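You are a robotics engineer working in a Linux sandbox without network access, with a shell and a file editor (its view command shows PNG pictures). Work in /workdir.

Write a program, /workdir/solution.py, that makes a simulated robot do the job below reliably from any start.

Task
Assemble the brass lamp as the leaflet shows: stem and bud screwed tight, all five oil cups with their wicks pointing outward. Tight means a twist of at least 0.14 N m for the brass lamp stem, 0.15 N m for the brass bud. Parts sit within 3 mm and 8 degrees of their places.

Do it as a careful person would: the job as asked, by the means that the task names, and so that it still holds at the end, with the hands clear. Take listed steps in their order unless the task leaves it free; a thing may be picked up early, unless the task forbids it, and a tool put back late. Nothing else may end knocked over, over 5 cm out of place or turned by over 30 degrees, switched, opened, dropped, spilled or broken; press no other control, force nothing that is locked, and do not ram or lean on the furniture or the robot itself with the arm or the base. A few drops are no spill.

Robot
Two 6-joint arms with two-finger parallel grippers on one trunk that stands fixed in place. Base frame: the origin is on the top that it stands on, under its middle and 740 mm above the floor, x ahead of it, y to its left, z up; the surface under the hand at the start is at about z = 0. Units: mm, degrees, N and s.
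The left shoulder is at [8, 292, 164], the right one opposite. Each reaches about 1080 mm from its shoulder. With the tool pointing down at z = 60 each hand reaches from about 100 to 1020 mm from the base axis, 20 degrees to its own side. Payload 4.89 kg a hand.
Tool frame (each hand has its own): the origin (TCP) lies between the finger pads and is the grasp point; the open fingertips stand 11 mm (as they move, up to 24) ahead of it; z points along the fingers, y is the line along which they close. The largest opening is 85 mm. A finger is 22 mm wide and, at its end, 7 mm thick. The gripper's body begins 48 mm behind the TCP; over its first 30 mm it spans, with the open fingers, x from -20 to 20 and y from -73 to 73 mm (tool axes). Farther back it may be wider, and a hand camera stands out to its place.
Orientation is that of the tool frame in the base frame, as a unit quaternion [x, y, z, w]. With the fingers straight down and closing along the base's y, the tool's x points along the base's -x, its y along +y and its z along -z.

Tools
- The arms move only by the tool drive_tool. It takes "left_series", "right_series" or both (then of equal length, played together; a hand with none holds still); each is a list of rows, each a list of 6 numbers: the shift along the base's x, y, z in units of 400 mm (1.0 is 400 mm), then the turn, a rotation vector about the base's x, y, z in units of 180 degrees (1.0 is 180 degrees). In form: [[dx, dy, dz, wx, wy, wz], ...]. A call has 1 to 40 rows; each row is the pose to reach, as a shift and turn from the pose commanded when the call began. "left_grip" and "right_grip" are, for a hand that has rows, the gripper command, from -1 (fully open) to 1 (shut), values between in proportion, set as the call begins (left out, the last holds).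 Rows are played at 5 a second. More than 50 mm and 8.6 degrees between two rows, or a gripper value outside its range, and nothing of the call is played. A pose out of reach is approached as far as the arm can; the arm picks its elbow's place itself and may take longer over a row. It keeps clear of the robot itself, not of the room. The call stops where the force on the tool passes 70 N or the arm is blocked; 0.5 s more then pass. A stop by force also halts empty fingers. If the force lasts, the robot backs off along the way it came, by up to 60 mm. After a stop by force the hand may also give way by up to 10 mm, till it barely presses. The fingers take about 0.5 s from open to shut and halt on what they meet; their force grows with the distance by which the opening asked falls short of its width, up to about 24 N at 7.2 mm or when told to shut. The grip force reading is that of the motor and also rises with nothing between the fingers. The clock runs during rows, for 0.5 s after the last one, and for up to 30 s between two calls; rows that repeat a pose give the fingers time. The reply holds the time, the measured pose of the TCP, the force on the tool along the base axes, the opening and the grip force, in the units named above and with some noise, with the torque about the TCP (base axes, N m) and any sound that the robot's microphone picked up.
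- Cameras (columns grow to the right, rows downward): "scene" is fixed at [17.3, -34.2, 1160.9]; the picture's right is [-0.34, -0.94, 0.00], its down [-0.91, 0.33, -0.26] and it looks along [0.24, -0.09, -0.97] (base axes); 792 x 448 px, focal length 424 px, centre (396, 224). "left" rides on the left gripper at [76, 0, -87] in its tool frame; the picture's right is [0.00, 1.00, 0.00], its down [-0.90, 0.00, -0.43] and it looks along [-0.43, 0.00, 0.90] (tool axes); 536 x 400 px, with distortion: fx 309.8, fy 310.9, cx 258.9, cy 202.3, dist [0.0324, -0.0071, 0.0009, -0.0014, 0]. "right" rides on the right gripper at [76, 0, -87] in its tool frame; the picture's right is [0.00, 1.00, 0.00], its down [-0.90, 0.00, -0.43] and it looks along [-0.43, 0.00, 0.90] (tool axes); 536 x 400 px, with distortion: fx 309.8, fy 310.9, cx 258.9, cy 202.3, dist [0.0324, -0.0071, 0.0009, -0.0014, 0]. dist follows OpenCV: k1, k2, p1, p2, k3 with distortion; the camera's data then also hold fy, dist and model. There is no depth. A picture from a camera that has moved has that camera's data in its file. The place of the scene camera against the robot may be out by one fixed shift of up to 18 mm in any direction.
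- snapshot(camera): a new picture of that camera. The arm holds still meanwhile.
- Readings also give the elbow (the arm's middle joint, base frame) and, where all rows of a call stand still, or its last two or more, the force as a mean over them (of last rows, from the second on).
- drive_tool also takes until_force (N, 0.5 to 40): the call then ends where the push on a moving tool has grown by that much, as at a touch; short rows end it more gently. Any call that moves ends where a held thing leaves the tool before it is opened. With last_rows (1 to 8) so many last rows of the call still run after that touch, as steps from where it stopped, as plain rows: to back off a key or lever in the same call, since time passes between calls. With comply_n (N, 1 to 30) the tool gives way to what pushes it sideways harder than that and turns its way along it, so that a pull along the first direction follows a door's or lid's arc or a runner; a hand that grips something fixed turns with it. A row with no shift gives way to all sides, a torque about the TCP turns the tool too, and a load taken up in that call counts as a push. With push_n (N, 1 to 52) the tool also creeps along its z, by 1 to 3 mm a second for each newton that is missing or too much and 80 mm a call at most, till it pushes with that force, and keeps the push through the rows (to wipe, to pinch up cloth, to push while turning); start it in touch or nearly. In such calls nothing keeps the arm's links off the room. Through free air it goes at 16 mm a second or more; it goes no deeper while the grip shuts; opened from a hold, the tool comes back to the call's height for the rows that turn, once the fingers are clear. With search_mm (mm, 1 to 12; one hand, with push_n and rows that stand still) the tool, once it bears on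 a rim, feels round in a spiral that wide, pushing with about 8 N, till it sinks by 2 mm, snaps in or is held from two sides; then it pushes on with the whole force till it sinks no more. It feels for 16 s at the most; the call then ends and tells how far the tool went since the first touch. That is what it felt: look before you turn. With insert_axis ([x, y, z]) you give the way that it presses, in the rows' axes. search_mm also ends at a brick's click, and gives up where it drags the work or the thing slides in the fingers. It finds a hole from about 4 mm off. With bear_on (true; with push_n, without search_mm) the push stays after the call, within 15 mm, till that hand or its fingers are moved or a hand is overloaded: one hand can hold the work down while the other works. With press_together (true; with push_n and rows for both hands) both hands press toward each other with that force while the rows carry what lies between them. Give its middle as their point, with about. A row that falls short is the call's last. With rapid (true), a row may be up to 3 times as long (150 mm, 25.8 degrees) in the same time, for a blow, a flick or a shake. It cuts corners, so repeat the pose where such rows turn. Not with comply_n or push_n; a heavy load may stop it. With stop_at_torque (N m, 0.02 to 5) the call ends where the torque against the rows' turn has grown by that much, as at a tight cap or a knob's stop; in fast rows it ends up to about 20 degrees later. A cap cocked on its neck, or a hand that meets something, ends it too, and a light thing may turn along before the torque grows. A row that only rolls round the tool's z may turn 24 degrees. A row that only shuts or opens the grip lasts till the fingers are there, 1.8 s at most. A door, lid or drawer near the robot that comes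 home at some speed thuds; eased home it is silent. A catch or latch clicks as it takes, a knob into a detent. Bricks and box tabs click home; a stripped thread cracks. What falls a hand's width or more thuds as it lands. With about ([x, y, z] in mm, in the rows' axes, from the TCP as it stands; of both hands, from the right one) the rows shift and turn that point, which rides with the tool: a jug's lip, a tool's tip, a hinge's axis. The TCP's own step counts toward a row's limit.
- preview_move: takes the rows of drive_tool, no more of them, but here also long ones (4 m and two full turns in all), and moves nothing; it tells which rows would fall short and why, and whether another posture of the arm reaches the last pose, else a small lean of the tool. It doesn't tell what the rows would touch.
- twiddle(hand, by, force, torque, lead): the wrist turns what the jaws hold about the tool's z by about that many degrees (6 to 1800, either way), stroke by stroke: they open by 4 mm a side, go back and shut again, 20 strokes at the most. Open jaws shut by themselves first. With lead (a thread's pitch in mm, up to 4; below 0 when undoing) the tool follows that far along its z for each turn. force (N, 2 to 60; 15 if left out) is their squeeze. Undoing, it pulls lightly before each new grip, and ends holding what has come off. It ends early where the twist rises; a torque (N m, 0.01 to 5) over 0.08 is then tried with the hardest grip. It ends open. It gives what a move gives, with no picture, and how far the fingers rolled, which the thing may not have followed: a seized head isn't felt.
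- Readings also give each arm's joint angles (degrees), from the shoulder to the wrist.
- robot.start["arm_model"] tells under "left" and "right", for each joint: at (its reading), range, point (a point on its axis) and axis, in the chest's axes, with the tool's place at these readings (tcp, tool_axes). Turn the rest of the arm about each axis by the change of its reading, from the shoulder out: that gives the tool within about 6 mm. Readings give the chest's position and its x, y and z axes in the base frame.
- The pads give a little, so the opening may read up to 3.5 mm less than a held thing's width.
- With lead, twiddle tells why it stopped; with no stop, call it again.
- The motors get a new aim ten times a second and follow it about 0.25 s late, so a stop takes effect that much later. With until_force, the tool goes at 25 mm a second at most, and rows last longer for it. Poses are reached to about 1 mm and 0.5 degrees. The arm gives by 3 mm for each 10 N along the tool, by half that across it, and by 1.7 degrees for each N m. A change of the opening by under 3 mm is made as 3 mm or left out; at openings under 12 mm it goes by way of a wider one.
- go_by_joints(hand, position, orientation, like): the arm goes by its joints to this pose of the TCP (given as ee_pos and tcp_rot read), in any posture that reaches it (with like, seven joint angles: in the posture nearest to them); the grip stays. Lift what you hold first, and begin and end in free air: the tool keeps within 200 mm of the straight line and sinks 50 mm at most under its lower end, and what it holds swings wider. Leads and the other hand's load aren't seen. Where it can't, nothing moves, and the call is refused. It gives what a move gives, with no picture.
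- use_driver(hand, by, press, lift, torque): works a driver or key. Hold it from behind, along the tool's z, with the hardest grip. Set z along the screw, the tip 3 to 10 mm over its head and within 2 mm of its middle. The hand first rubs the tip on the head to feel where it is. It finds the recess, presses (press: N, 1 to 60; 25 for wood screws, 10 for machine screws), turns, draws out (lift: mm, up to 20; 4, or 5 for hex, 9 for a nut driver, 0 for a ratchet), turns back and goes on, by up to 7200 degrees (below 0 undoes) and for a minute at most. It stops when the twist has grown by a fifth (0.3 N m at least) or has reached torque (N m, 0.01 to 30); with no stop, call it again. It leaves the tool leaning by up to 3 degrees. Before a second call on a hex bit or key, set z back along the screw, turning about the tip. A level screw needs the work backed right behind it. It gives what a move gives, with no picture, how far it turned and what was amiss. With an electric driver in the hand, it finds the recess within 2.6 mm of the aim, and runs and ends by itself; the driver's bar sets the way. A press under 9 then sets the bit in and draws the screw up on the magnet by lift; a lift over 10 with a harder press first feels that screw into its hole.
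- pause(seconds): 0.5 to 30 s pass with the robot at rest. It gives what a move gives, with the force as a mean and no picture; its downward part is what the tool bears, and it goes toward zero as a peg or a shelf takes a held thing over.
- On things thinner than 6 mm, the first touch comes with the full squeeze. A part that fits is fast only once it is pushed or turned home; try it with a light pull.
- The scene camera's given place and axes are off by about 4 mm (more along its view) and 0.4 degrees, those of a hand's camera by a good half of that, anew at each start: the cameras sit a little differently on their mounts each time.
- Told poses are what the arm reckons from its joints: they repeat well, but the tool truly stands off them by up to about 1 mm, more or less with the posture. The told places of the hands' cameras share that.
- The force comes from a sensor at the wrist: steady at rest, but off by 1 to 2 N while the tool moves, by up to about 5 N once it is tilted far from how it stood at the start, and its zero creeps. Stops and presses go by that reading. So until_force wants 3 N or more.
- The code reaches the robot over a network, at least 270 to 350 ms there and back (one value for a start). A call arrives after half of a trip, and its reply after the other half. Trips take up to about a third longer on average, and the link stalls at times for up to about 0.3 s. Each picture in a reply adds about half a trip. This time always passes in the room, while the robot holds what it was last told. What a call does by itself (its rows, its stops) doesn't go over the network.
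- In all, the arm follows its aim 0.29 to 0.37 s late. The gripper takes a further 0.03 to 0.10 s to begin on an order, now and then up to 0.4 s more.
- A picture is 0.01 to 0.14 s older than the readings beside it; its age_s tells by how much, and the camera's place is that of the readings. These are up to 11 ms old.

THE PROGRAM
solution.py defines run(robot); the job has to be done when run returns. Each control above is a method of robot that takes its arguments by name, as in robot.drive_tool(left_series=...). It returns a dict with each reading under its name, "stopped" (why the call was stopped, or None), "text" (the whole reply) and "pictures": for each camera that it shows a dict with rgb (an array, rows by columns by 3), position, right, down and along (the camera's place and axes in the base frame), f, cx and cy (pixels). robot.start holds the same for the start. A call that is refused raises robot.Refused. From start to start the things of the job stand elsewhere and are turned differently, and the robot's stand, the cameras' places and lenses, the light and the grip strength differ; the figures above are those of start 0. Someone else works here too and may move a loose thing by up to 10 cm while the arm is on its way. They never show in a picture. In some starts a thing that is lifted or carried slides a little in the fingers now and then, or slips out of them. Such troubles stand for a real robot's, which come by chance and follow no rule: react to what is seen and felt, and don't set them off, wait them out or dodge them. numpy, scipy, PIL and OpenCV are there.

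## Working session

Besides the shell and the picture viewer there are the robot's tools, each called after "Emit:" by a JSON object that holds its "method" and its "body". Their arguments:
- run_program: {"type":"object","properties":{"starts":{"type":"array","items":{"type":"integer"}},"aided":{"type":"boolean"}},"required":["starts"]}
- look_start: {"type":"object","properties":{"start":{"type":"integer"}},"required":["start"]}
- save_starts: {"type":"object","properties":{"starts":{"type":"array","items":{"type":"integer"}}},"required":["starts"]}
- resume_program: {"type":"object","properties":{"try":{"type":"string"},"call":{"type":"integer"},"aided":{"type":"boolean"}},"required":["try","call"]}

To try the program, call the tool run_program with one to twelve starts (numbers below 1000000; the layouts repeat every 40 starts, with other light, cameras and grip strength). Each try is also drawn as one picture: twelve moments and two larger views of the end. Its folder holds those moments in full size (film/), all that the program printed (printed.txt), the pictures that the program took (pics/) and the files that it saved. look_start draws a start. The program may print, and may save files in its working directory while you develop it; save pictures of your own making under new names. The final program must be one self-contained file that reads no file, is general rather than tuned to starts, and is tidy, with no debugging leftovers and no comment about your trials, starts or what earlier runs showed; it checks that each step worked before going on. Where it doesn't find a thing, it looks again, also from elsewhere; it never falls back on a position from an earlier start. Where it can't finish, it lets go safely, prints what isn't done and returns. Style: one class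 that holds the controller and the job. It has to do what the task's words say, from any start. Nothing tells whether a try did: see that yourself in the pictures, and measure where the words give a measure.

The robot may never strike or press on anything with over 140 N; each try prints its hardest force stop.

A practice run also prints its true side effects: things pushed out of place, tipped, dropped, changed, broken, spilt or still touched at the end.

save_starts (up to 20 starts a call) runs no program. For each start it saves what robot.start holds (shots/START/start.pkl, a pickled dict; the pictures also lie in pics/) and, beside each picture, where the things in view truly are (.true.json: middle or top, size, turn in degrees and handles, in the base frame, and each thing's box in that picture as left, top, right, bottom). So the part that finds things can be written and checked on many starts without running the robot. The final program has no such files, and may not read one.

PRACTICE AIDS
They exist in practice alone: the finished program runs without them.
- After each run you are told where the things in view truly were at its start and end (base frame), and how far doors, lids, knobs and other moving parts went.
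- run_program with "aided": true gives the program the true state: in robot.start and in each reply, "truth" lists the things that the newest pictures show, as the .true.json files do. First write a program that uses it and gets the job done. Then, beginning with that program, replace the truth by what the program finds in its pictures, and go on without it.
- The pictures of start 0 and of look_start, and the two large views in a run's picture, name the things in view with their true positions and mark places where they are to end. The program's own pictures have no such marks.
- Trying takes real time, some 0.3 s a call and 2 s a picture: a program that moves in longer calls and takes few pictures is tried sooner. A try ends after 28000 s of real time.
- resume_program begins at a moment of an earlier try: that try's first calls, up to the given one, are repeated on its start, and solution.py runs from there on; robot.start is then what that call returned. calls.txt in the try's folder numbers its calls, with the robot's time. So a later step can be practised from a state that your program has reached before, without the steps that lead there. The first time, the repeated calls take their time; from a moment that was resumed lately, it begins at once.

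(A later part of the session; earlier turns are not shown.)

```bash
cd /workdir && cat src/a_geometry.py src/b_shapes.py
```

```text
"""Assembles the brass lamp: stem, bracket, bud and five oil cups.

Poses are 4x4 matrices in the base frame; lengths are in mm and angles in degrees.
"""
import functools
import itertools
from types import SimpleNamespace

import cv2
import numpy as np
from scipy import ndimage, sparse
from scipy.spatial.transform import Rotation

X, Y, Z = np.eye(3)
HANDS = ("left", "right")
OTHER = {"left": "right", "right": "left"}


# ---------------------------------------------------------------- poses

def shift(*offset):
    pose = np.eye(4)
    pose[:3, 3] = np.hstack(offset)
    return pose


def turn(axis, angle=1.0):
    pose = np.eye(4)
    pose[:3, :3] = cv2.Rodrigues(np.radians(angle) * np.asarray(axis, float))[0]
    return pose


def invert(pose):
    return np.linalg.inv(pose)


def carry(pose, points):
    """Points moved by a pose, or by each of a stack of poses."""
    points = np.asarray(points, float)
    if pose.ndim == 2:
        return points @ pose[:3, :3].T + pose[:3, 3]
    return points @ pose[:, :3, :3].transpose(0, 2, 1) + pose[:, None, :3, 3]


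def length(vectors):
    return np.sqrt((np.asarray(vectors, float) ** 2).sum(-1))


def unit(vectors):
    return vectors / np.maximum(length(vectors), 1e-9)[..., None]


def rotation_between(start, end):
    """The rotation vector, in base axes, that turns one pose into another."""
    return Rotation.from_matrix(end[:3, :3] @ start[:3, :3].T).as_rotvec(degrees=True)


def heading(vector):
    return np.degrees(np.arctan2(vector[1], vector[0]))


def level(angle):
    return np.array([np.cos(np.radians(angle)), np.sin(np.radians(angle)), 0.0])


def wrap(angle, period=360.0):
    return (angle + period / 2) % period - period / 2


def lean(pose):
    """The angle between a pose's z and the vertical."""
    return np.degrees(np.arccos(np.clip(pose[..., 2, 2], -1, 1)))


def blend(start, end, share):
    """The pose part of the way along the straight move between two poses."""
    pose = turn(rotation_between(start, end), share) @ start
    pose[:3, 3] = start[:3, 3] + share * (end[:3, 3] - start[:3, 3])
    return pose


def grid(*axes):
    return np.stack(np.meshgrid(*axes, indexing="ij"), -1).reshape(-1, len(axes))


def resample(path, step):
    path = np.asarray(path, float)
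    pieces = [np.linspace(a, b, max(int(np.ceil(length(b - a) / step)), 1), endpoint=False) for a, b in zip(path, path[1:])]
    return np.vstack(pieces + [path[-1:]])


DOWN = np.diag([-1.0, 1.0, -1.0, 1.0])


# ---------------------------------------------------------------- the arms

UPPER_ARM, FOREARM, WRIST, TOOL = 425.0, 392.0, 100.0, 242.0
SHOULDER_OFFSET, FOREARM_OFFSET, WRIST_OFFSET = 138.0, 7.0, 134.0
JOINT_RANGE = np.array([[-165, 165], [-90, 107], [14, 158], [-60, 268], [15, 165], [-170, 170]])


def arm_points(arm, joints):
    """The joints' places and the tool's pose for each row of six joint angles."""
    swing, shoulder, elbow, pitch, yaw, roll = np.radians(np.atleast_2d(joints)).T[:, :, None]
    ahead = np.cos(swing) * X + arm.side * np.sin(swing) * Y
    aside = arm.side * np.cross(Z, ahead)
    slope = shoulder + elbow - pitch
    wrist_axis = np.cos(slope) * ahead - np.sin(slope) * Z
    tool_z = np.cos(yaw) * aside - np.sin(yaw) * (np.sin(slope) * ahead + np.cos(slope) * Z)
    tool_x = -np.cos(roll) * wrist_axis - arm.side * np.sin(roll) * np.cross(tool_z, wrist_axis)
    upper = UPPER_ARM * (np.sin(shoulder) * ahead + np.cos(shoulder) * Z)
    fore = FOREARM * (np.sin(shoulder + elbow) * ahead + np.cos(shoulder + elbow) * Z)
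    at = SimpleNamespace(aside=aside, wrist_axis=wrist_axis, tool_z=tool_z)
    at.base = arm.base + 0 * ahead
    at.shoulder = at.base + SHOULDER_OFFSET * aside
    at.upper_end = at.shoulder + upper
    at.elbow = at.base + upper + FOREARM_OFFSET * aside
    at.fore_end = at.elbow + fore
    at.wrist = at.base + upper + fore + WRIST_OFFSET * aside
    at.flange = at.wrist + WRIST * wrist_axis
    at.tool = np.tile(np.eye(4), (len(ahead), 1, 1))
    at.tool[:, :3] = np.stack([tool_x, np.cross(tool_z, tool_x), tool_z, at.flange + TOOL * tool_z], -1)
    return at


def arm_joints(arm, tools):
    """The joint angles, elbow up, for each tool pose, and whether the arm reaches it."""
    tools = np.asarray(tools).reshape(-1, 4, 4)
    tool_x, tool_z = tools[:, :3, 0], tools[:, :3, 2]
    flange = tools[:, :3, 3] - TOOL * tool_z - arm.base
    radius = length(flange[:, :2])
    swing = arm.side * np.arctan2(flange[:, 1], flange[:, 0]) - np.arcsin(np.minimum(WRIST_OFFSET / radius, 1))
    ahead = np.cos(swing)[:, None] * X + arm.side * np.sin(swing)[:, None] * Y
    yaw = np.arccos(np.clip((tool_z * arm.side * np.cross(Z, ahead)).sum(1), -1, 1))
    slope = np.arctan2(-(tool_z * ahead).sum(1), -tool_z[:, 2])
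    wrist_axis = np.cos(slope)[:, None] * ahead - np.sin(slope)[:, None] * Z
    wrist = flange - WRIST * wrist_axis
    out, up = (wrist * ahead).sum(1), wrist[:, 2]
    bend = (out ** 2 + up ** 2 - UPPER_ARM ** 2 - FOREARM ** 2) / (2 * UPPER_ARM * FOREARM)
    elbow = np.arccos(np.clip(bend, -1, 1))
    shoulder = np.arctan2(out, up) - np.arctan2(FOREARM * np.sin(elbow), UPPER_ARM + FOREARM * np.cos(elbow))
    roll = arm.side * np.arctan2(-(np.cross(wrist_axis, tool_x) * tool_z).sum(1), -(wrist_axis * tool_x).sum(1))
    joints = np.degrees(np.stack([swing, shoulder, elbow, shoulder + elbow - slope, yaw, roll], 1))
    joints[:, 0] = wrap(joints[:, 0])
    within = ((joints > JOINT_RANGE[:, 0]) & (joints < JOINT_RANGE[:, 1])).all(1)
    return joints, within & (radius > WRIST_OFFSET + 25)


def arm_links(at):
    """The links as capsules (end, end, radius), from the base out to the gripper's body."""
    return [(at.base - 170 * Z, at.base - 130 * Z, 74), (at.base - 100 * Z, at.base + 20 * Z, 60),
            (at.base + 38 * at.aside, at.shoulder + 20 * at.aside, 60), (at.shoulder, at.upper_end, 50),
            (at.elbow + 20 * at.aside, at.upper_end + 9 * at.aside, 55), (at.elbow, at.fore_end, 40),
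            (at.fore_end - 20 * at.aside, at.wrist, 42), (at.wrist - 20 * at.wrist_axis, at.flange, 42),
            (at.flange - 20 * at.tool_z, at.flange + (TOOL - 100) * at.tool_z, 42)]


def capsule_distance(points, start, end, radius):
    line = end - start
    share = np.clip(((points - start) * line).sum(-1) / (line * line).sum(-1), 0, 1)
    return length(points - start - share[..., None] * line) - radius


def box_distance(points, low, high):
    beyond = np.maximum(np.asarray(low) - points, points - np.asarray(high))
    return length(np.maximum(beyond, 0)) + np.minimum(beyond.max(-1), 0)


MAST = [(np.array([0.0, 0, 0]), np.array([0.0, 0, 60]), 48),
        (np.array([-90.0, 0, 120]), np.array([30.0, 0, 125]), 28),
        (np.array([-15.0, 0, 125]), np.array([-140.0, 0, 1000]), 22),
        (np.array([-140.0, 0, 1050]), np.array([30.0, 0, 1100]), 90)]


# ---------------------------------------------------------------- the gripper

FULL_OPENING = 85.0


def fingertip(opening):
    """How far the fingertips stand ahead of the TCP."""
    return np.interp(opening, [0, 26, 42, 60, 72, 85], [24.0, 23.6, 22.1, 18.6, 15.3, 10.9])


def finger_blocks(opening):
    """The corners of convex blocks that make up the two fingers, in the tool frame."""
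    tip, half = fingertip(opening), opening / 2
    sections = [(tip, 7, half, half + 7), (tip - 4, 11, half, half + 7), (tip - 8, 11, half, half + 10),
                (tip - 24, 11, half, half + 14), (tip - 38, 14, half, half + 22),
                (tip - 48, 19, half + 2, half + 31), (-62, 20, 14, 63 + 0.12 * opening)]
    rings = [[(sx * x, y, z) for sx in (-1, 1) for y in (inner, outer)] for z, x, inner, outer in sections]
    return [np.array(near + far) * (1, side, 1) for side in (-1, 1) for near, far in zip(rings, rings[1:])]


@functools.cache
def gripper_points(opening):
    """Points on the fingers, the body and the camera, in the tool frame."""
    points = []
    for block in finger_blocks(opening):
        step = 6 if block[0, 2] > 0 else 13
        for ring in np.linspace(block[:4], block[4:], int((block[0, 2] - block[4, 2]) / step) + 1, endpoint=False):
            points.append(resample(ring[[0, 1, 3, 2, 0]], step + 2)[:-1])
    points.append(grid((-20, 0, 20), (-28, -14, 0, 14, 28), (-48,)))
    points.append(grid((-20, 0, 20), (-70, -45, 45, 70), (-80,)))
    points.append([(x, y, z) for x, z in ((52, -92), (76, -80), (100, -69), (112, -95), (90, -125), (60, -135))
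                   for y in (-24, 0, 24)])
    return np.vstack(points)
# ---------------------------------------------------------------- the shapes of things
# A part's z runs up its axis from its lowest point; a cup's spout and one arm of the bracket point along x.
# The lamp, as far as it is built, is one thing: its kind is a tuple of places, each (kind of part, socket).

BRASS, WOOD, WHITE = 0.53, 0.2, 0.0
SEAT_HEIGHTS = {"foot": 0.0, "stem": 36.0, "bracket": 121.0, "bud": 147.0, "cup": 130.0}
SOCKET_CIRCLE = 68.0
BOARD_SIZE, BOARD_TOP = (280, 240), 20.0
LEAFLET_SIZE, LEAFLET_DEPTH = (326, 420), 193.0
LEAFLET_FACE = turn(Y, -54) @ shift(LEAFLET_SIZE[0] / 2, 0, 0)
PROFILES = {
    "foot": [(0, 0), (74, 0), (74, 4.4), (73, 6.4), (71, 7.6), (66, 8), (64.5, 10.3), (61, 13), (50, 19.4), (34, 22.5), (32, 27),
             (19, 32.5), (19, 36), (4, 36), (4, 46), (3, 47), (0, 47)],
    "stem": [(0, 0), (16, 0), (16, 5), (12, 9.2), (12, 14), (8, 19), (8, 26.3), (13, 30.2), (8, 34.5), (9, 42.5), (14.7, 49.5),
             (14.7, 73.5), (9.4, 77.8), (14, 81.4), (14, 85), (4.9, 85), (4.9, 109.8), (4, 110.4), (4, 119.2), (3, 120.8),
             (0, 120.8)],
    "hub": [(5.3, 13), (5.3, 0), (15, 0), (15, 10), (14.8, 24.3), (14.1, 26), (5.3, 26), (5.3, 13)],
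    "socket": [(0, 3), (2.8, 3.4), (8.4, 8.3), (8.4, 20), (4.2, 20), (4.2, 9), (0, 9)],
    "arm": [(13, 0, 6.1), (26, 0, 8.7), (42, 0, 4.5), (53, 0, 5.9), (61.3, 0, 12)],
    "bud": [(0, 0), (12, 0), (12, 3.1), (8.8, 6.3), (8.9, 9.1), (13.2, 15), (13.1, 25.6), (8.4, 34.4), (3.8, 40), (1.2, 45.6),
            (0, 45.6)],
    "cup": [(0, 0), (3, 0), (3.9, 1), (3.9, 11.2), (8, 11.2), (16.2, 14.5), (20, 18.7), (21.1, 29.2), (19.4, 29.2),
            (18.4, 20.3), (12, 16), (0, 15)],
    "spout": [(0, 9), (8, 6.8), (16, 4.3), (24, 1.4), (32, 0)],
    "wick": [(-7.9, 3.8, 17.9), (11.2, -0.1, 20.2), (31.1, 0, 32.4)],
}
RADII = {"arm": 2.75, "wick": 1.65}
SPINS = {"cup": 360, "bracket": 72}


def lathe(profile, swell=lambda radius, height, angle: 0):
    """A surface of revolution, as rings of points."""
    radius, height = resample(profile, 4).T[:, :, None]
    angle = np.linspace(-np.pi, np.pi, 4 * int(radius.max() ** 0.5 * 3.4), endpoint=False)
    radius = radius + swell(radius, height, angle)
    return np.stack(np.broadcast_arrays(radius * np.cos(angle), radius * np.sin(angle), height), -1)


def rod(path, radius):
    """A round rod along a path, as rings of points."""
    path = resample(path, 3)
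    across = unit(np.cross(Y, np.gradient(path, axis=0)))
    angle = np.linspace(0, 2 * np.pi, 16, endpoint=False)[:, None]
    rings = path[:, None] + radius * (np.cos(angle) * across[:, None] + np.sin(angle) * Y)
    return np.concatenate([0 * rings[:1] + path[0], rings, 0 * rings[:1] + path[-1]])


def slab(width, depth, thickness):
    outline = resample(np.array([(1, -1), (1, 1), (-1, 1), (-1, -1), (1, -1)]) * (width / 2, depth / 2), 8)[:-1]
    return np.array([np.insert(outline * scale, 2, z, axis=1) for scale, z in ((0, 0), (1, 0), (1, thickness), (0, thickness))])


def spout(radius, height, angle):
    return np.interp(np.degrees(np.abs(angle)), *np.transpose(PROFILES["spout"])) \
        * np.clip((height - 19) / 10.2, 0, 1) * np.clip((radius - 12) / 6, 0, 1)


def mesh_edges(rings, colour):
    """Each edge of a mesh as a row: middle, direction, the normals of its two faces, colour."""
    beside = np.roll(rings, -1, 1)
    normals = unit(np.cross(beside[:-1] - rings[1:], beside[1:] - rings[:-1]))
    groups = [(rings[1:-1], beside[1:-1], normals[:-1], normals[1:]), (rings[:-1], rings[1:], np.roll(normals, 1, 1), normals)]
    return np.vstack([np.concatenate([(a + b) / 2, b - a, first, second, 0 * a[..., :1] + colour], -1).reshape(-1, 13)
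                      for a, b, first, second in groups])


def mesh_skin(rings, step):
    """Points that cover a mesh."""
    rings = np.concatenate([rings, rings[:, :1]], 1)
    around = int(length(np.diff(rings, axis=1)).max() / step + 1) * (rings.shape[1] - 1)
    bands = np.vstack([np.linspace(a, b, int(length(b - a).max() / step) + 2) for a, b in zip(rings, rings[1:])])
    return ndimage.zoom(bands, (1, around / rings.shape[1], 1), order=1).reshape(-1, 3)


def distances_from(solid):
    """For each cell of a block, how many cells away the nearest solid one is."""
    nearest = ndimage.distance_transform_edt(~solid, return_distances=False, return_indices=True)
    cells = np.indices(solid.shape, np.int32, sparse=True)
    return np.sqrt(sum((found - own).astype(np.float32) ** 2 for found, own in zip(nearest, cells)))


def make_shape(meshes, step, spin):
    """Edges, surface points and a distance table of a thing that looks alike after a turn by spin."""
    skin = np.vstack([mesh_skin(rings, step) for rings, _ in meshes])
    edges = np.vstack([mesh_edges(rings, colour) for rings, colour in meshes])
    cell, corner = 1.4 * step, skin.min(0) - 30
    solid = np.zeros(np.ceil((skin.max(0) + 30 - corner) / cell).astype(int), bool)
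    solid[tuple(np.round((skin - corner) / cell).astype(int).T)] = True
    table = distances_from(ndimage.binary_fill_holes(solid)) * cell
    middle = np.array([0, 0, skin[:, 2].max() / 2])
    return SimpleNamespace(
        skin=skin, step=step, edges=edges, table=table.astype(np.float16), cell=cell, corner=corner, spin=spin,
        middle=middle, size=length(skin - middle).max(), colour=meshes[0][1],
        points=skin[np.unique(np.round(skin / 4).astype(int) @ (1, 1 << 12, 1 << 24), return_index=True)[1]])


def seat_of(kind, socket):
    """The pose of a part in the lamp's frame."""
    return turn(Z, 72 * socket) @ shift(SOCKET_CIRCLE * (kind == "cup"), 0, SEAT_HEIGHTS[kind])


def meshes_of(kind):
    if isinstance(kind, tuple):
        return [(carry(seat_of(*place), rings), colour) for place in kind for rings, colour in meshes_of(place[0])]
    if kind == "cup":
        return [(lathe(PROFILES["cup"], spout), BRASS), (rod(PROFILES["wick"], RADII["wick"]), WHITE)]
    if kind == "bracket":
        arm = [rod(PROFILES["arm"], RADII["arm"]), lathe(PROFILES["socket"]) + SOCKET_CIRCLE * X]
        return [(lathe(PROFILES["hub"]), BRASS)] + [(carry(turn(Z, 72 * k), rings), BRASS) for k in range(5) for rings in arm]
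    if kind == "board":
        return [(slab(*BOARD_SIZE, BOARD_TOP), WOOD)]
    if kind == "leaflet":
        return [(carry(LEAFLET_FACE, slab(*LEAFLET_SIZE, 1)), WHITE)]
    return [(lathe(PROFILES[kind]), BRASS)]


@functools.lru_cache(9)
def shape_of(kind):
    if isinstance(kind, tuple):
        return make_shape(meshes_of(kind), 1.2, max(SPINS.get(part, 0) for part, _ in kind))
    return make_shape(meshes_of(kind), {"bracket": 0.8, "board": 2.0, "leaflet": 4.0}.get(kind, 0.6), SPINS.get(kind, 0))


def make_thing(kind, pose):
    return SimpleNamespace(kind=kind, pose=pose, shape=shape_of(kind))


def middle_of(thing):
    return carry(thing.pose, thing.shape.middle)


def thing_distance(thing, points):
    """The distance from points to a thing."""
    shape = thing.shape
    cells = (carry(invert(thing.pose), points) - shape.corner) / shape.cell
    nearest = np.clip(cells, 0, np.array(shape.table.shape) - 1)
    distance = shape.table[tuple(np.moveaxis(np.round(nearest).astype(int), -1, 0))].astype(float)
    beyond = length(cells - nearest) * shape.cell
    return np.sqrt(distance ** 2 + beyond * (beyond + 1.7 * np.minimum(distance, 35)))
```

```bash
cd /workdir && cat src/c_vision.py
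```

```text
# ---------------------------------------------------------------- pictures

FAR = 1e4


def camera_pose(picture):
    pose = shift(picture["position"])
    pose[:3, :3] = Rotation.from_matrix(np.stack([picture[axis] for axis in ("right", "down", "along")], 1)).as_matrix()
    return pose


def grown(image, pixels):
    return cv2.dilate(image.astype(np.uint8) if image.dtype == bool else image, np.ones((2 * pixels + 1,) * 2, np.uint8))


def make_view(picture, pose, slack):
    """A picture without lens distortion and colour cast; its camera's pose may be out by the slack."""
    lens = np.array([[picture["f"], 0, picture["cx"]], [0, picture.get("fy", picture["f"]), picture["cy"]], [0, 0, 1]])
    rgb = cv2.undistort(np.asarray(picture["rgb"], np.float32), lens, np.array(picture.get("dist", [0.0] * 5)))
    rgb = cv2.GaussianBlur(rgb, (0, 0), 0.6) + 4
    greys = rgb[(rgb.min(2) > 0.78 * rgb.max(2)) & (rgb.min(2) > 50) & (rgb.max(2) < 235)]
    glare = (rgb[..., 0] > 245) & (rgb[..., 1] > 235)
    if len(greys):
        rgb /= np.median(greys / greys.mean(1, keepdims=True), 0)
    yellow = (rgb[..., 1] - rgb[..., 2]) / (rgb[..., 0] + 8)
    hidden = np.ones(yellow.shape, np.uint8)
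    hidden[9:-9, 12:-12] = 0
    return SimpleNamespace(pose=pose, slack=slack, lens=lens, rgb=rgb, yellow=yellow, hidden=hidden, maps=[],
                           brassy=grown((yellow > 0.33) | glare, 2), nearest=np.full(yellow.shape, FAR, np.float32))


def altered(record, **changes):
    return SimpleNamespace(**{**vars(record), **changes})


def project(view, points):
    """The pixels and the depths of points in a view."""
    local = carry(invert(view.pose), points)
    depth = np.maximum(local[..., 2], 1e-3)
    return np.clip(local[..., :2] / depth[..., None], -9, 9) * np.diag(view.lens)[:2] + view.lens[:2, 2], depth


def pixel_values(image, pixels, outside=0):
    index = np.round(pixels).astype(int)
    within = np.clip(index, 0, np.array(image.shape[1::-1]) - 1)
    return np.where((index == within).all(-1), image[within[..., 1], within[..., 0]], outside)


def shows(view, points):
    """Which points a view would show, as far as it is known what stands in the way."""
    pixels, depth = project(view, points)
    return (pixel_values(view.hidden, pixels, 1) == 0) & (depth > 30) & (depth < pixel_values(view.nearest, pixels) + 2)


def hide(view, blocks):
    """Marks the pixels behind convex blocks as hidden."""
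    mask = np.zeros_like(view.hidden)
    for block in blocks:
        pixels, depth = project(view, block)
        if (depth > 15).sum() > 2:
            cv2.fillConvexPoly(mask, cv2.convexHull(np.round(pixels[depth > 15]).astype(np.int32)), 1)
    view.hidden |= grown(mask, 3)


def depth_map(view, thing):
    """The depth of a thing in squares of some pixels, drawn back by one square, and the squares' size."""
    pixels, depth = project(view, carry(thing.pose, thing.shape.skin))
    square = max(1.3 * thing.shape.step * view.lens[0, 0] / max(depth.min(), 0.5 * np.median(depth), 60), 1)
    size = np.ceil(np.array(view.hidden.shape) / square).astype(int) + 1
    cells = np.round(pixels / square).astype(int)
    within = (cells[:, 0] >= 0) & (cells[:, 0] < size[1]) & (cells[:, 1] >= 0) & (cells[:, 1] < size[0])
    nearest = np.full(size.prod(), FAR, np.float32)
    np.minimum.at(nearest, cells[within] @ (1, size[1]), depth[within].astype(np.float32))
    return grown(nearest.reshape(size), 1), square


def visible_edges(view, thing):
    """The rows of a thing's edges that show in a view, with a last column that marks those on an outline."""
    edges = thing.shape.edges
    sight = carry(invert(thing.pose), view.pose[:3, 3]) - edges[:, :3]
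    first, second = (edges[:, 6:9] * sight).sum(1) > 0, (edges[:, 9:12] * sight).sum(1) > 0
    crease = first & ((edges[:, 6:9] * edges[:, 9:12]).sum(1) < 0.75)
    edges = np.column_stack([edges, first != second])[(first != second) | crease]
    points = carry(thing.pose, edges[:, :3])
    shown = shows(view, points)
    if thing.shape.colour == BRASS:
        (pixels, depth), (nearest, square) = project(view, points), depth_map(view, thing)
        shown &= depth < pixel_values(nearest, pixels / square) + 0.6
    return edges[shown]


def depth_image(view, thing):
    nearest, square = depth_map(view, thing)
    return cv2.warpAffine(nearest, square * np.eye(2, 3), view.hidden.shape[::-1], flags=cv2.INTER_NEAREST)


def screened(view, known, sought=None):
    """A view that knows how deep the known things lie and leaves their brass edges aside, unless the sought one covers them."""
    view = altered(view, maps=[], nearest=view.nearest.copy(), taken=np.zeros(view.hidden.shape, bool))
    known = [thing for thing in known if shows(view, carry(thing.pose, thing.shape.points[::7])).any()]
    for thing in known:
        nearest = depth_image(view, thing)
        view.nearest = np.minimum(view.nearest, nearest)
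        view.taken |= (nearest < FAR) & (thing.shape.colour != WOOD)
    covered = altered(view, nearest=np.minimum(view.nearest, depth_image(view, sought))) if sought else view
    lines = np.zeros_like(view.hidden)
    for thing in known:
        if thing.shape.colour == BRASS:
            edges = visible_edges(covered, thing)
            ends = [project(view, carry(thing.pose, edges[:, :3] + side * edges[:, 3:6]))[0] for side in (-0.5, 0.5)]
            cv2.polylines(lines, np.round(np.stack(ends, 1)).astype(np.int32), False, 1, 3)
    view.hidden = view.hidden | lines
    return view


# ---------------------------------------------------------------- fitting edges

def clearness(contrast, fading):
    """How much an edge counts: most where the yellow fades across it as it should."""
    contrast = np.maximum(contrast - 0.5, 0)
    return contrast / (contrast + 4) * np.clip(0.55 + 8 * fading, 0.15, 1)


def seek_edges(view, thing, edges, reach):
    """Looks across each of a thing's edges for one in the picture.

    Gives the edges' places, the directions of the search, how far along them the picture's edges lie, how
    clear those are, the edges' lengths as seen and the size of a pixel there.
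    """
    points = carry(thing.pose, edges[:, :3])
    along, outward = edges[:, 3:6] @ thing.pose[:3, :3].T, (edges[:, 6:9] + edges[:, 9:12]) @ thing.pose[:3, :3].T
    across = np.cross(along, unit(points - view.pose[:3, 3]))
    lengths = length(across)
    across = unit(across) * np.where((across * outward).sum(1) < 0, -1, 1)[:, None]
    pixels = project(view, points)[0]
    tangent = unit(project(view, points + 0.1 * along)[0] - pixels)
    normal = tangent[:, ::-1] * (1, -1)
    scale = ((project(view, points + 0.1 * across)[0] - pixels) * normal).sum(1) * 10
    normal, scale = normal * np.sign(scale)[:, None], np.maximum(np.abs(scale), 1e-3)
    reach = max(reach, 1.2 / np.median(scale))
    half = int(2 * reach * np.median(scale)) + 5
    steps = np.arange(-half, half + 1) / 2
    grid = (pixels[:, None, None] + steps[:, None, None] * normal[:, None, None]
            + np.array([-1.5, 0, 1.5])[:, None] * tangent[:, None, None]).astype(np.float32)
    rgb, yellow = (cv2.remap(image, grid.reshape(len(grid), -1, 2), None, cv2.INTER_LINEAR).reshape(*grid.shape[:3], -1)
                   for image in (view.rgb, view.yellow))
    strength = length((rgb[:, 2:] - rgb[:, :-2]).mean(2))
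    askew = length(rgb[:, 1:-1, 2] - rgb[:, 1:-1, 0]) / 3
    fading = (yellow[:, :-2] - yellow[:, 2:]).mean((2, 3)) * (np.where(edges[:, 12] == WHITE, -1, 1) * edges[:, 13])[:, None]
    clear = clearness(strength - 1.5 * askew - ndimage.minimum_filter1d(strength, 11), fading)
    before, peak, after = strength[:, :-2], strength[:, 1:-1], strength[:, 2:]
    offsets = (steps[2:-2] + 0.25 * (after - before) / np.maximum(2 * peak - before - after, 1e-3)) / scale[:, None]
    clear = clear[:, 1:-1] * (peak >= before) * (peak > after) * (pixel_values(view.hidden, grid[:, 2:-2, 1], 1) == 0)
    best = np.arange(len(points)), (clear * np.exp(-(offsets / reach) ** 2)).argmax(1)
    offset, clear = np.clip(offsets[best], -2 * reach, 2 * reach), clear[best]
    return SimpleNamespace(points=points, across=across, offset=offset, lengths=lengths,
                           weight=lengths * clear / (1 + (2.5 * offset / reach) ** 2) ** 2 / reach ** 2,
                           agreed=lengths @ (clear * np.exp(-(offset / np.maximum(0.8, 1 / scale)) ** 2)))


def brass_share(thing, views):
    """How much of a part's outline is filled with brass or its glare."""
    points = carry(thing.pose, thing.shape.points)
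    filled = np.hstack([pixel_values(view.brassy, project(view, points[shows(view, points)])[0]) for view in views])
    return (filled.sum() + 1) / (len(filled) + 1)


def small_move(twist, about):
    return shift(about + twist[3:]) @ turn(twist[:3]) @ shift(-about)


FREE = (30, 30, 30, 30, 30, 30)
UPRIGHT = (0.2, 0.2, 30, 30, 30, 30)


def fit(thing, views, doubt=FREE, reaches=(3, 2, 1.5, 1, 1, 1), expected=None, mount=None):
    """The thing moved so that its edges lie on those in the views, with the quality and the evidence of that fit.

    Doubt tells how far its pose may be from the expected one, as three angles and three lengths; mount, if
    given, tells the same of the camera's seat on the hand.
    """
    thing, views = make_thing(thing.kind, thing.pose), [altered(view) for view in views]
    stiffness = np.hstack([doubt, mount or [1e-3] * 6] + [[view.slack] * 3 for view in views]) ** -2.0
    moved = np.zeros(len(stiffness))
    if expected is not None:
        moved[:6] = *rotation_between(expected, thing.pose), *(middle_of(thing) - carry(expected, thing.shape.middle))
    for count, reach in enumerate(reaches):
        if count % 2 == 0:
            shown = [visible_edges(view, thing) for view in views]
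        matrix, vector, agreed, extent = np.diag(stiffness), -stiffness * moved, 0, 1e-6
        for k, (view, edges) in enumerate(zip(views, shown)):
            if len(edges):
                found = seek_edges(view, thing, edges, reach)
                slopes = np.zeros((len(edges), len(moved)))
                slopes[:, :3] = np.radians(np.cross(found.points - middle_of(thing), found.across))
                slopes[:, 3:6], slopes[:, 12 + 3 * k:15 + 3 * k] = found.across, -found.across
                slopes[:, 6:9] = np.radians(np.cross(found.across, found.points - view.pose[:3, 3])) @ view.pose[:3, :3]
                slopes[:, 9:12] = -found.across @ view.pose[:3, :3]
                matrix += slopes.T @ (slopes * found.weight[:, None])
                vector += slopes.T @ (found.weight * found.offset)
                agreed, extent = agreed + found.agreed, extent + found.lengths.sum()
        step = np.linalg.solve(matrix, vector)
        moved += step
        thing.pose = small_move(step[:6], middle_of(thing)) @ thing.pose
        for view, offset in zip(views, step[12:].reshape(-1, 3)):
            view.pose = shift(offset) @ view.pose @ small_move(step[6:12], np.zeros(3))
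    thing.quality = agreed / extent * (brass_share(thing, views) if thing.shape.colour == BRASS else 1)
    thing.evidence = (thing.quality - 0.16) * extent / len(views) - (stiffness * moved ** 2)[:6].sum() / 4
    thing.mount_error, thing.views = small_move(moved[6:12], np.zeros(3)), views
    return thing


# ---------------------------------------------------------------- recognising parts

def all_directions(count):
    height, angle = np.linspace(1, -1, count), np.arange(count) * np.pi * (3 - 5 ** 0.5)
    return np.stack([np.sqrt(1 - height ** 2) * np.cos(angle), np.sqrt(1 - height ** 2) * np.sin(angle), height], 1)


def tipped_to(direction):
    """The shortest turn that takes z into a direction."""
    return turn(unit(np.cross(Z, direction) + 1e-6 * X), np.degrees(np.arccos(np.clip(direction[2], -1, 1))))


SIGHTS, BALL = all_directions(300), all_directions(20)
SAMPLES, CHANCE = 90, 0.3


@functools.cache
def attitudes(kind):
    """The ways a part may lie, each with its middle above the origin and its lowest point at height 0."""
    shape = shape_of(kind)
    counts = {"cup": (160, 20), "bracket": (200, 18), "stem": (600, 1), "bud": (300, 1)}
    count, spins = counts.get(kind, (1, max(shape.spin // 6, 1)))
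    poses = np.array([tipped_to(direction) @ turn(Z, shape.spin * k / spins) @ shift(-shape.middle)
                      for direction in all_directions(count) for k in range(spins)])
    poses[:, 2, 3] = -(poses[:, 2, :3] @ shape.points.T).min(1)
    return poses


@functools.lru_cache(1500)
def aspect(kind, sight):
    """Edges, spread evenly, that show from one of the SIGHTS, each with the length it stands for."""
    thing = make_thing(kind, np.eye(4))
    camera = shift(thing.shape.middle + max(220, 2.5 * thing.shape.size) * SIGHTS[sight]) @ tipped_to(-SIGHTS[sight])
    view = SimpleNamespace(pose=camera, lens=np.array([[300.0, 0, 150], [0, 300, 150], [0, 0, 1]]),
                           hidden=np.zeros((300, 300)), nearest=np.full((300, 300), FAR))
    edges = visible_edges(view, thing)
    along = np.cumsum(length(np.cross(edges[:, 3:6], SIGHTS[sight])))
    share = along[-1] / SAMPLES
    return np.column_stack([edges[np.searchsorted(along, (np.arange(SAMPLES) + 0.5) * share)], np.full(SAMPLES, share)])


def edge_maps(view):
    """How clear the edges of a view are: as outlines that face 16 ways, and as creases that face 8 ways."""
    if not view.maps:
        colour, yellow = (np.stack([cv2.Sobel(image, cv2.CV_32F, *order, scale=1 / 8) for order in ((1, 0), (0, 1))], -1)
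                          for image in (view.rgb, view.yellow))
        normals = np.array([level(22.5 * k)[:2] for k in range(8)], np.float32)
        strength = [np.linalg.norm(colour @ normal, axis=-1) for normal in normals]
        contrast = [strength[k] - strength[k - 4] + grown(-strength[k], 2) for k in range(8)]
        for side, k in itertools.product((-1, 1, 0), range(8)):
            clear = np.where(view.hidden, CHANCE, clearness(contrast[k], side * (yellow @ normals[k])))
            view.maps.append(np.round(255 * clear).astype(np.uint8))
    return view.maps


def match(view, kind, poses, shifts, cell):
    """The evidence in a view for each pose of a part under each move in the picture, and the move of each shift."""
    middles = carry(poses, [shape_of(kind).middle])[:, 0]
    sights = np.einsum("hji,hj->hi", poses[:, :3, :3], view.pose[:3, 3] - middles)
    centre, depth = project(view, middles.mean(0))
    pitch = max(cell * view.lens[0, 0] / depth, 1.5)

    def in_cells(pixels):
        return np.clip(np.round((pixels - centre) / pitch), -70, 70).astype(int)

    moves = in_cells(project(view, middles.mean(0) + shifts)[0])
    low, span = moves.min(0), np.ptp(moves, axis=0) + 1
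    side = 140 + span.max()
    entries, weights = [], []
    for first in range(0, len(poses), 500):
        edges = np.array([aspect(kind, sight) for sight in (sights[first:first + 500] @ SIGHTS.T).argmax(1)])
        pixels, ahead, beside = (project(view, carry(poses[first:first + 500], edges[..., :3] + 0.1 * offset))[0]
                                 for offset in (0, edges[..., 3:6], edges[..., 6:9] + edges[..., 9:12]))
        normal = (ahead - pixels)[..., ::-1] * (1, -1)
        normal *= np.where((((beside - pixels) * normal).sum(-1) > 0) == (edges[..., 12] != WHITE), 1, -1)[..., None]
        facing = np.round(np.arctan2(normal[..., 1], normal[..., 0]) * 8 / np.pi).astype(int) % 16
        facing = np.where(edges[..., 13] > 0, facing, 16 + facing % 8)
        entries.append(facing * side ** 2 + (in_cells(pixels) + 70) @ (1, side))
        weights.append(edges[..., 14].astype(np.float32))
    used, column = np.unique(np.vstack(entries), return_inverse=True)
    picks = sparse.csc_matrix((np.vstack(weights).ravel(), (np.arange(column.size) // SAMPLES, column.ravel())))
    to_picture = np.column_stack([pitch * np.eye(2), centre + (low - 70) * pitch])
    unblocked = view.nearest > depth - shape_of(kind).size

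    def on_lattice(image):
        return cv2.warpAffine(image, to_picture, (side, side), flags=cv2.INTER_NEAREST | cv2.WARP_INVERSE_MAP)

    lattice = sum(np.float32([on_lattice(grown(image, int(blur * pitch))) for image in edge_maps(view)]) for blur in (0.55, 1.1))
    lattice = (lattice / 510 - CHANCE) * on_lattice(unblocked.astype(np.uint8))
    windows = np.lib.stride_tricks.sliding_window_view(lattice, span[::-1], (1, 2))
    scores = 0
    for first in range(0, len(used), 3000):
        patches = windows[np.unravel_index(used[first:first + 3000], (len(lattice), side, side))]
        scores += picks[:, first:first + 3000] @ patches.reshape(len(patches), -1)
    return scores, (moves - low) @ (1, span[0])


def search(kind, views, poses, shifts, cell, tries, doubt=FREE, expected=None):
    """The best fit that comes of the most promising among the poses and shifts."""
    shape = shape_of(kind)
    matches = [match(view, kind, poses, shifts, cell) for view in views]
    poses, best = poses.copy(), np.zeros(len(poses))
    for rows in np.array_split(np.arange(len(poses)), len(poses) // 200 + 1):
        scores = sum(table[rows][:, moves] for table, moves in matches)
        poses[rows, :3, 3] += shifts[scores.argmax(1)]
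        best[rows] = scores.max(1)
    poses = poses[np.argsort(-best)]
    marks = carry(poses, [shape.middle + 25 * offset for offset in (Z, -Z, X * (shape.spin > 0))])
    fits = [] if expected is None else [fit(make_thing(kind, expected), views, doubt)]
    while len(fits) < tries and len(poses):
        fits.append(fit(make_thing(kind, poses[0]), views, doubt, cell * np.array([1.6, 1.3, 1, 0.8, 0.6, 0.5]), expected))
        apart = length(marks - marks[0]).max(1) > 3 * cell
        poses, marks = poses[apart], marks[apart]
    fits.sort(key=lambda thing: -thing.evidence)
    fits += [fit(thing, views, doubt, expected=expected) for thing in fits[:1 + tries // 4]]
    return max(fits, key=lambda thing: thing.evidence)


def recognise(kind, views, spot, span, floors, guess=None):
    """The best fit of a part that lies anyhow within a span of a spot, with its lowest point between two heights."""
    cell = max(shape_of(kind).size / 16, 2.0)
    sideways, half = np.arange(-span, span + cell / 2, cell), np.ptp(floors) / 2
    shifts = grid(sideways, sideways, np.linspace(-half, half, int(half / cell * 1.4) + 2))
    best = search(kind, views, shift(spot[:2], np.mean(floors)) @ attitudes(kind), shifts, cell, 10)
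    if guess:
        best = max(best, fit(guess, views, FREE, (6, 5, 4, 3, 2, 1.5, 1, 1, 1)), key=lambda thing: thing.evidence)
    if lean(best.pose) < 4:
        standing = invert(tipped_to(best.pose[:3, 2])) @ shift(-middle_of(best)) @ best.pose
        standing = fit(make_thing(kind, shift(middle_of(best)) @ standing), views, UPRIGHT, (1.5, 1, 1, 1))
        if standing.evidence > 0.85 * best.evidence:
            return standing
    return best


def find_lamp(kind, views, spot, span):
    """The best fit of the lamp, standing on the table within a span of a spot."""
    sideways = np.arange(-span, span + 1, 5)
    poses, shifts = shift(spot[:2], 0) @ attitudes(kind), grid(sideways, sideways, [0])
    return search(kind, views, poses, shifts, 5, 3, (0.1, 0.1, 30, 30, 30, 0.5))


def track(thing, views, doubt, tries=6):
    """The best fit of a part that is about where it was; doubt is three angles and three lengths."""
    twists = np.random.default_rng(0).normal(size=(200 * tries, 6)) * doubt * np.linspace(0, 1.3, 200 * tries)[:, None] ** 0.5
    poses = np.array([small_move(twist, middle_of(thing)) @ thing.pose for twist in twists])
    cell = max(thing.shape.size / 30, 1.5)
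    shifts = grid(*[np.array([-2, -1, 0, 1, 2]) * min(cell, spread / 2) for spread in doubt[3:]])
    return search(thing.kind, views, poses, shifts, cell, tries, doubt, thing.pose)


# ---------------------------------------------------------------- looking the table over

def find_flat(kind, views, count):
    """The boards or the leaflet: where their outline runs between their own colour and another."""
    if kind == "board":
        images = [np.clip(1.5 - np.abs(view.yellow - WOOD) / 0.08, 0, 1) for view in views]
        frame, sizes, yaws = shift(0, 0, BOARD_TOP), BOARD_SIZE, np.arange(0, 180, 7.5)
    else:
        images = [np.where(view.yellow < 0.1, 2.5 * np.log(view.rgb[..., 2] + 10), np.nan) for view in views]
        frame, sizes, yaws = LEAFLET_FACE, LEAFLET_SIZE, np.arange(-30, 31, 5)
    images = [np.where(view.hidden, np.nan, image) for view, image in zip(views, images)]
    square = resample([(1, -1), (1, 1), (-1, 1), (-1, -1), (1, -1)], 0.3)[:-1]
    rings = carry(frame, np.insert([square * (np.array(sizes) / 2 + margin) for margin in (-16, 16)], 2, 0, axis=2))
    places, scores, found = grid(np.arange(100, 700, 20), np.arange(-640, 650, 20), [0]), [], []
    for yaw in yaws:
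        points = carry(turn(Z, yaw), rings)[:, None] + places[:, None]
        steps = np.array([np.subtract(*pixel_values(image, project(view, points)[0], np.nan))
                          for view, image in zip(views, images)])
        scores.append((np.nansum(np.clip(steps, -1, 1), 0) / (np.isfinite(steps).sum(0) + 0.5)).mean(1))
    scores = np.array(scores)
    while len(found) < count and scores.max() > 0.2:
        row, column = np.unravel_index(scores.argmax(), scores.shape)
        rough = make_thing(kind, shift(places[column]) @ turn(Z, yaws[row]))
        flat = fit(rough, views, (0.1, 0.1, 9, 30, 30, 0.3), (20, 20, 14, 14, 9, 9, 5, 5, 3, 3))
        found.append(make_thing(kind, flat.pose))
        scores[:, length(places - places[column]) < 220] = 0
    return found


def brass_spots(views, axes):
    """The places in a grid where several views show brass that nothing known explains, largest first."""
    cells, yes, no = grid(*axes), 0, 0
    for view in views:
        pixels = project(view, cells)[0]
        seen = shows(view, cells) & (pixel_values(grown(view.taken, 5), pixels) == 0)
        yes = yes + (seen & (pixel_values(grown(view.yellow > 0.36, 1), pixels) > 0))
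        no = no + (seen & (pixel_values(view.brassy, pixels) == 0))
    filled = ((yes >= 2) & (no <= yes / 4)).reshape(*map(len, axes))
    labels, count = ndimage.label(ndimage.binary_dilation(filled, np.ones((3, 3, 7))))
    spots = [cells[filled.ravel()][labels[filled] == label] for label in range(1, count + 1)]
    return [points.mean(0) for points in sorted(spots, key=len, reverse=True) if len(points) >= 5]


def best_views(views, spot):
    """Up to three views that show a spot well, from sides that differ."""
    probe, chosen = spot + 20 * BALL + 10 * Z, []
    rated = [(shows(view, probe).mean(), view.pose[:3, 3] - spot, view) for view in views]
    rated = [[share / length(sight), unit(sight), view] for share, sight, view in rated if share > 0.5]
    while rated and len(chosen) < 3:
        _, sight, view = rated.pop(int(np.argmax([entry[0] for entry in rated])))
        chosen.append(view)
        for entry in rated:
            entry[0] *= min(length(entry[1] - sight) + 0.3, 1)
    return chosen
```

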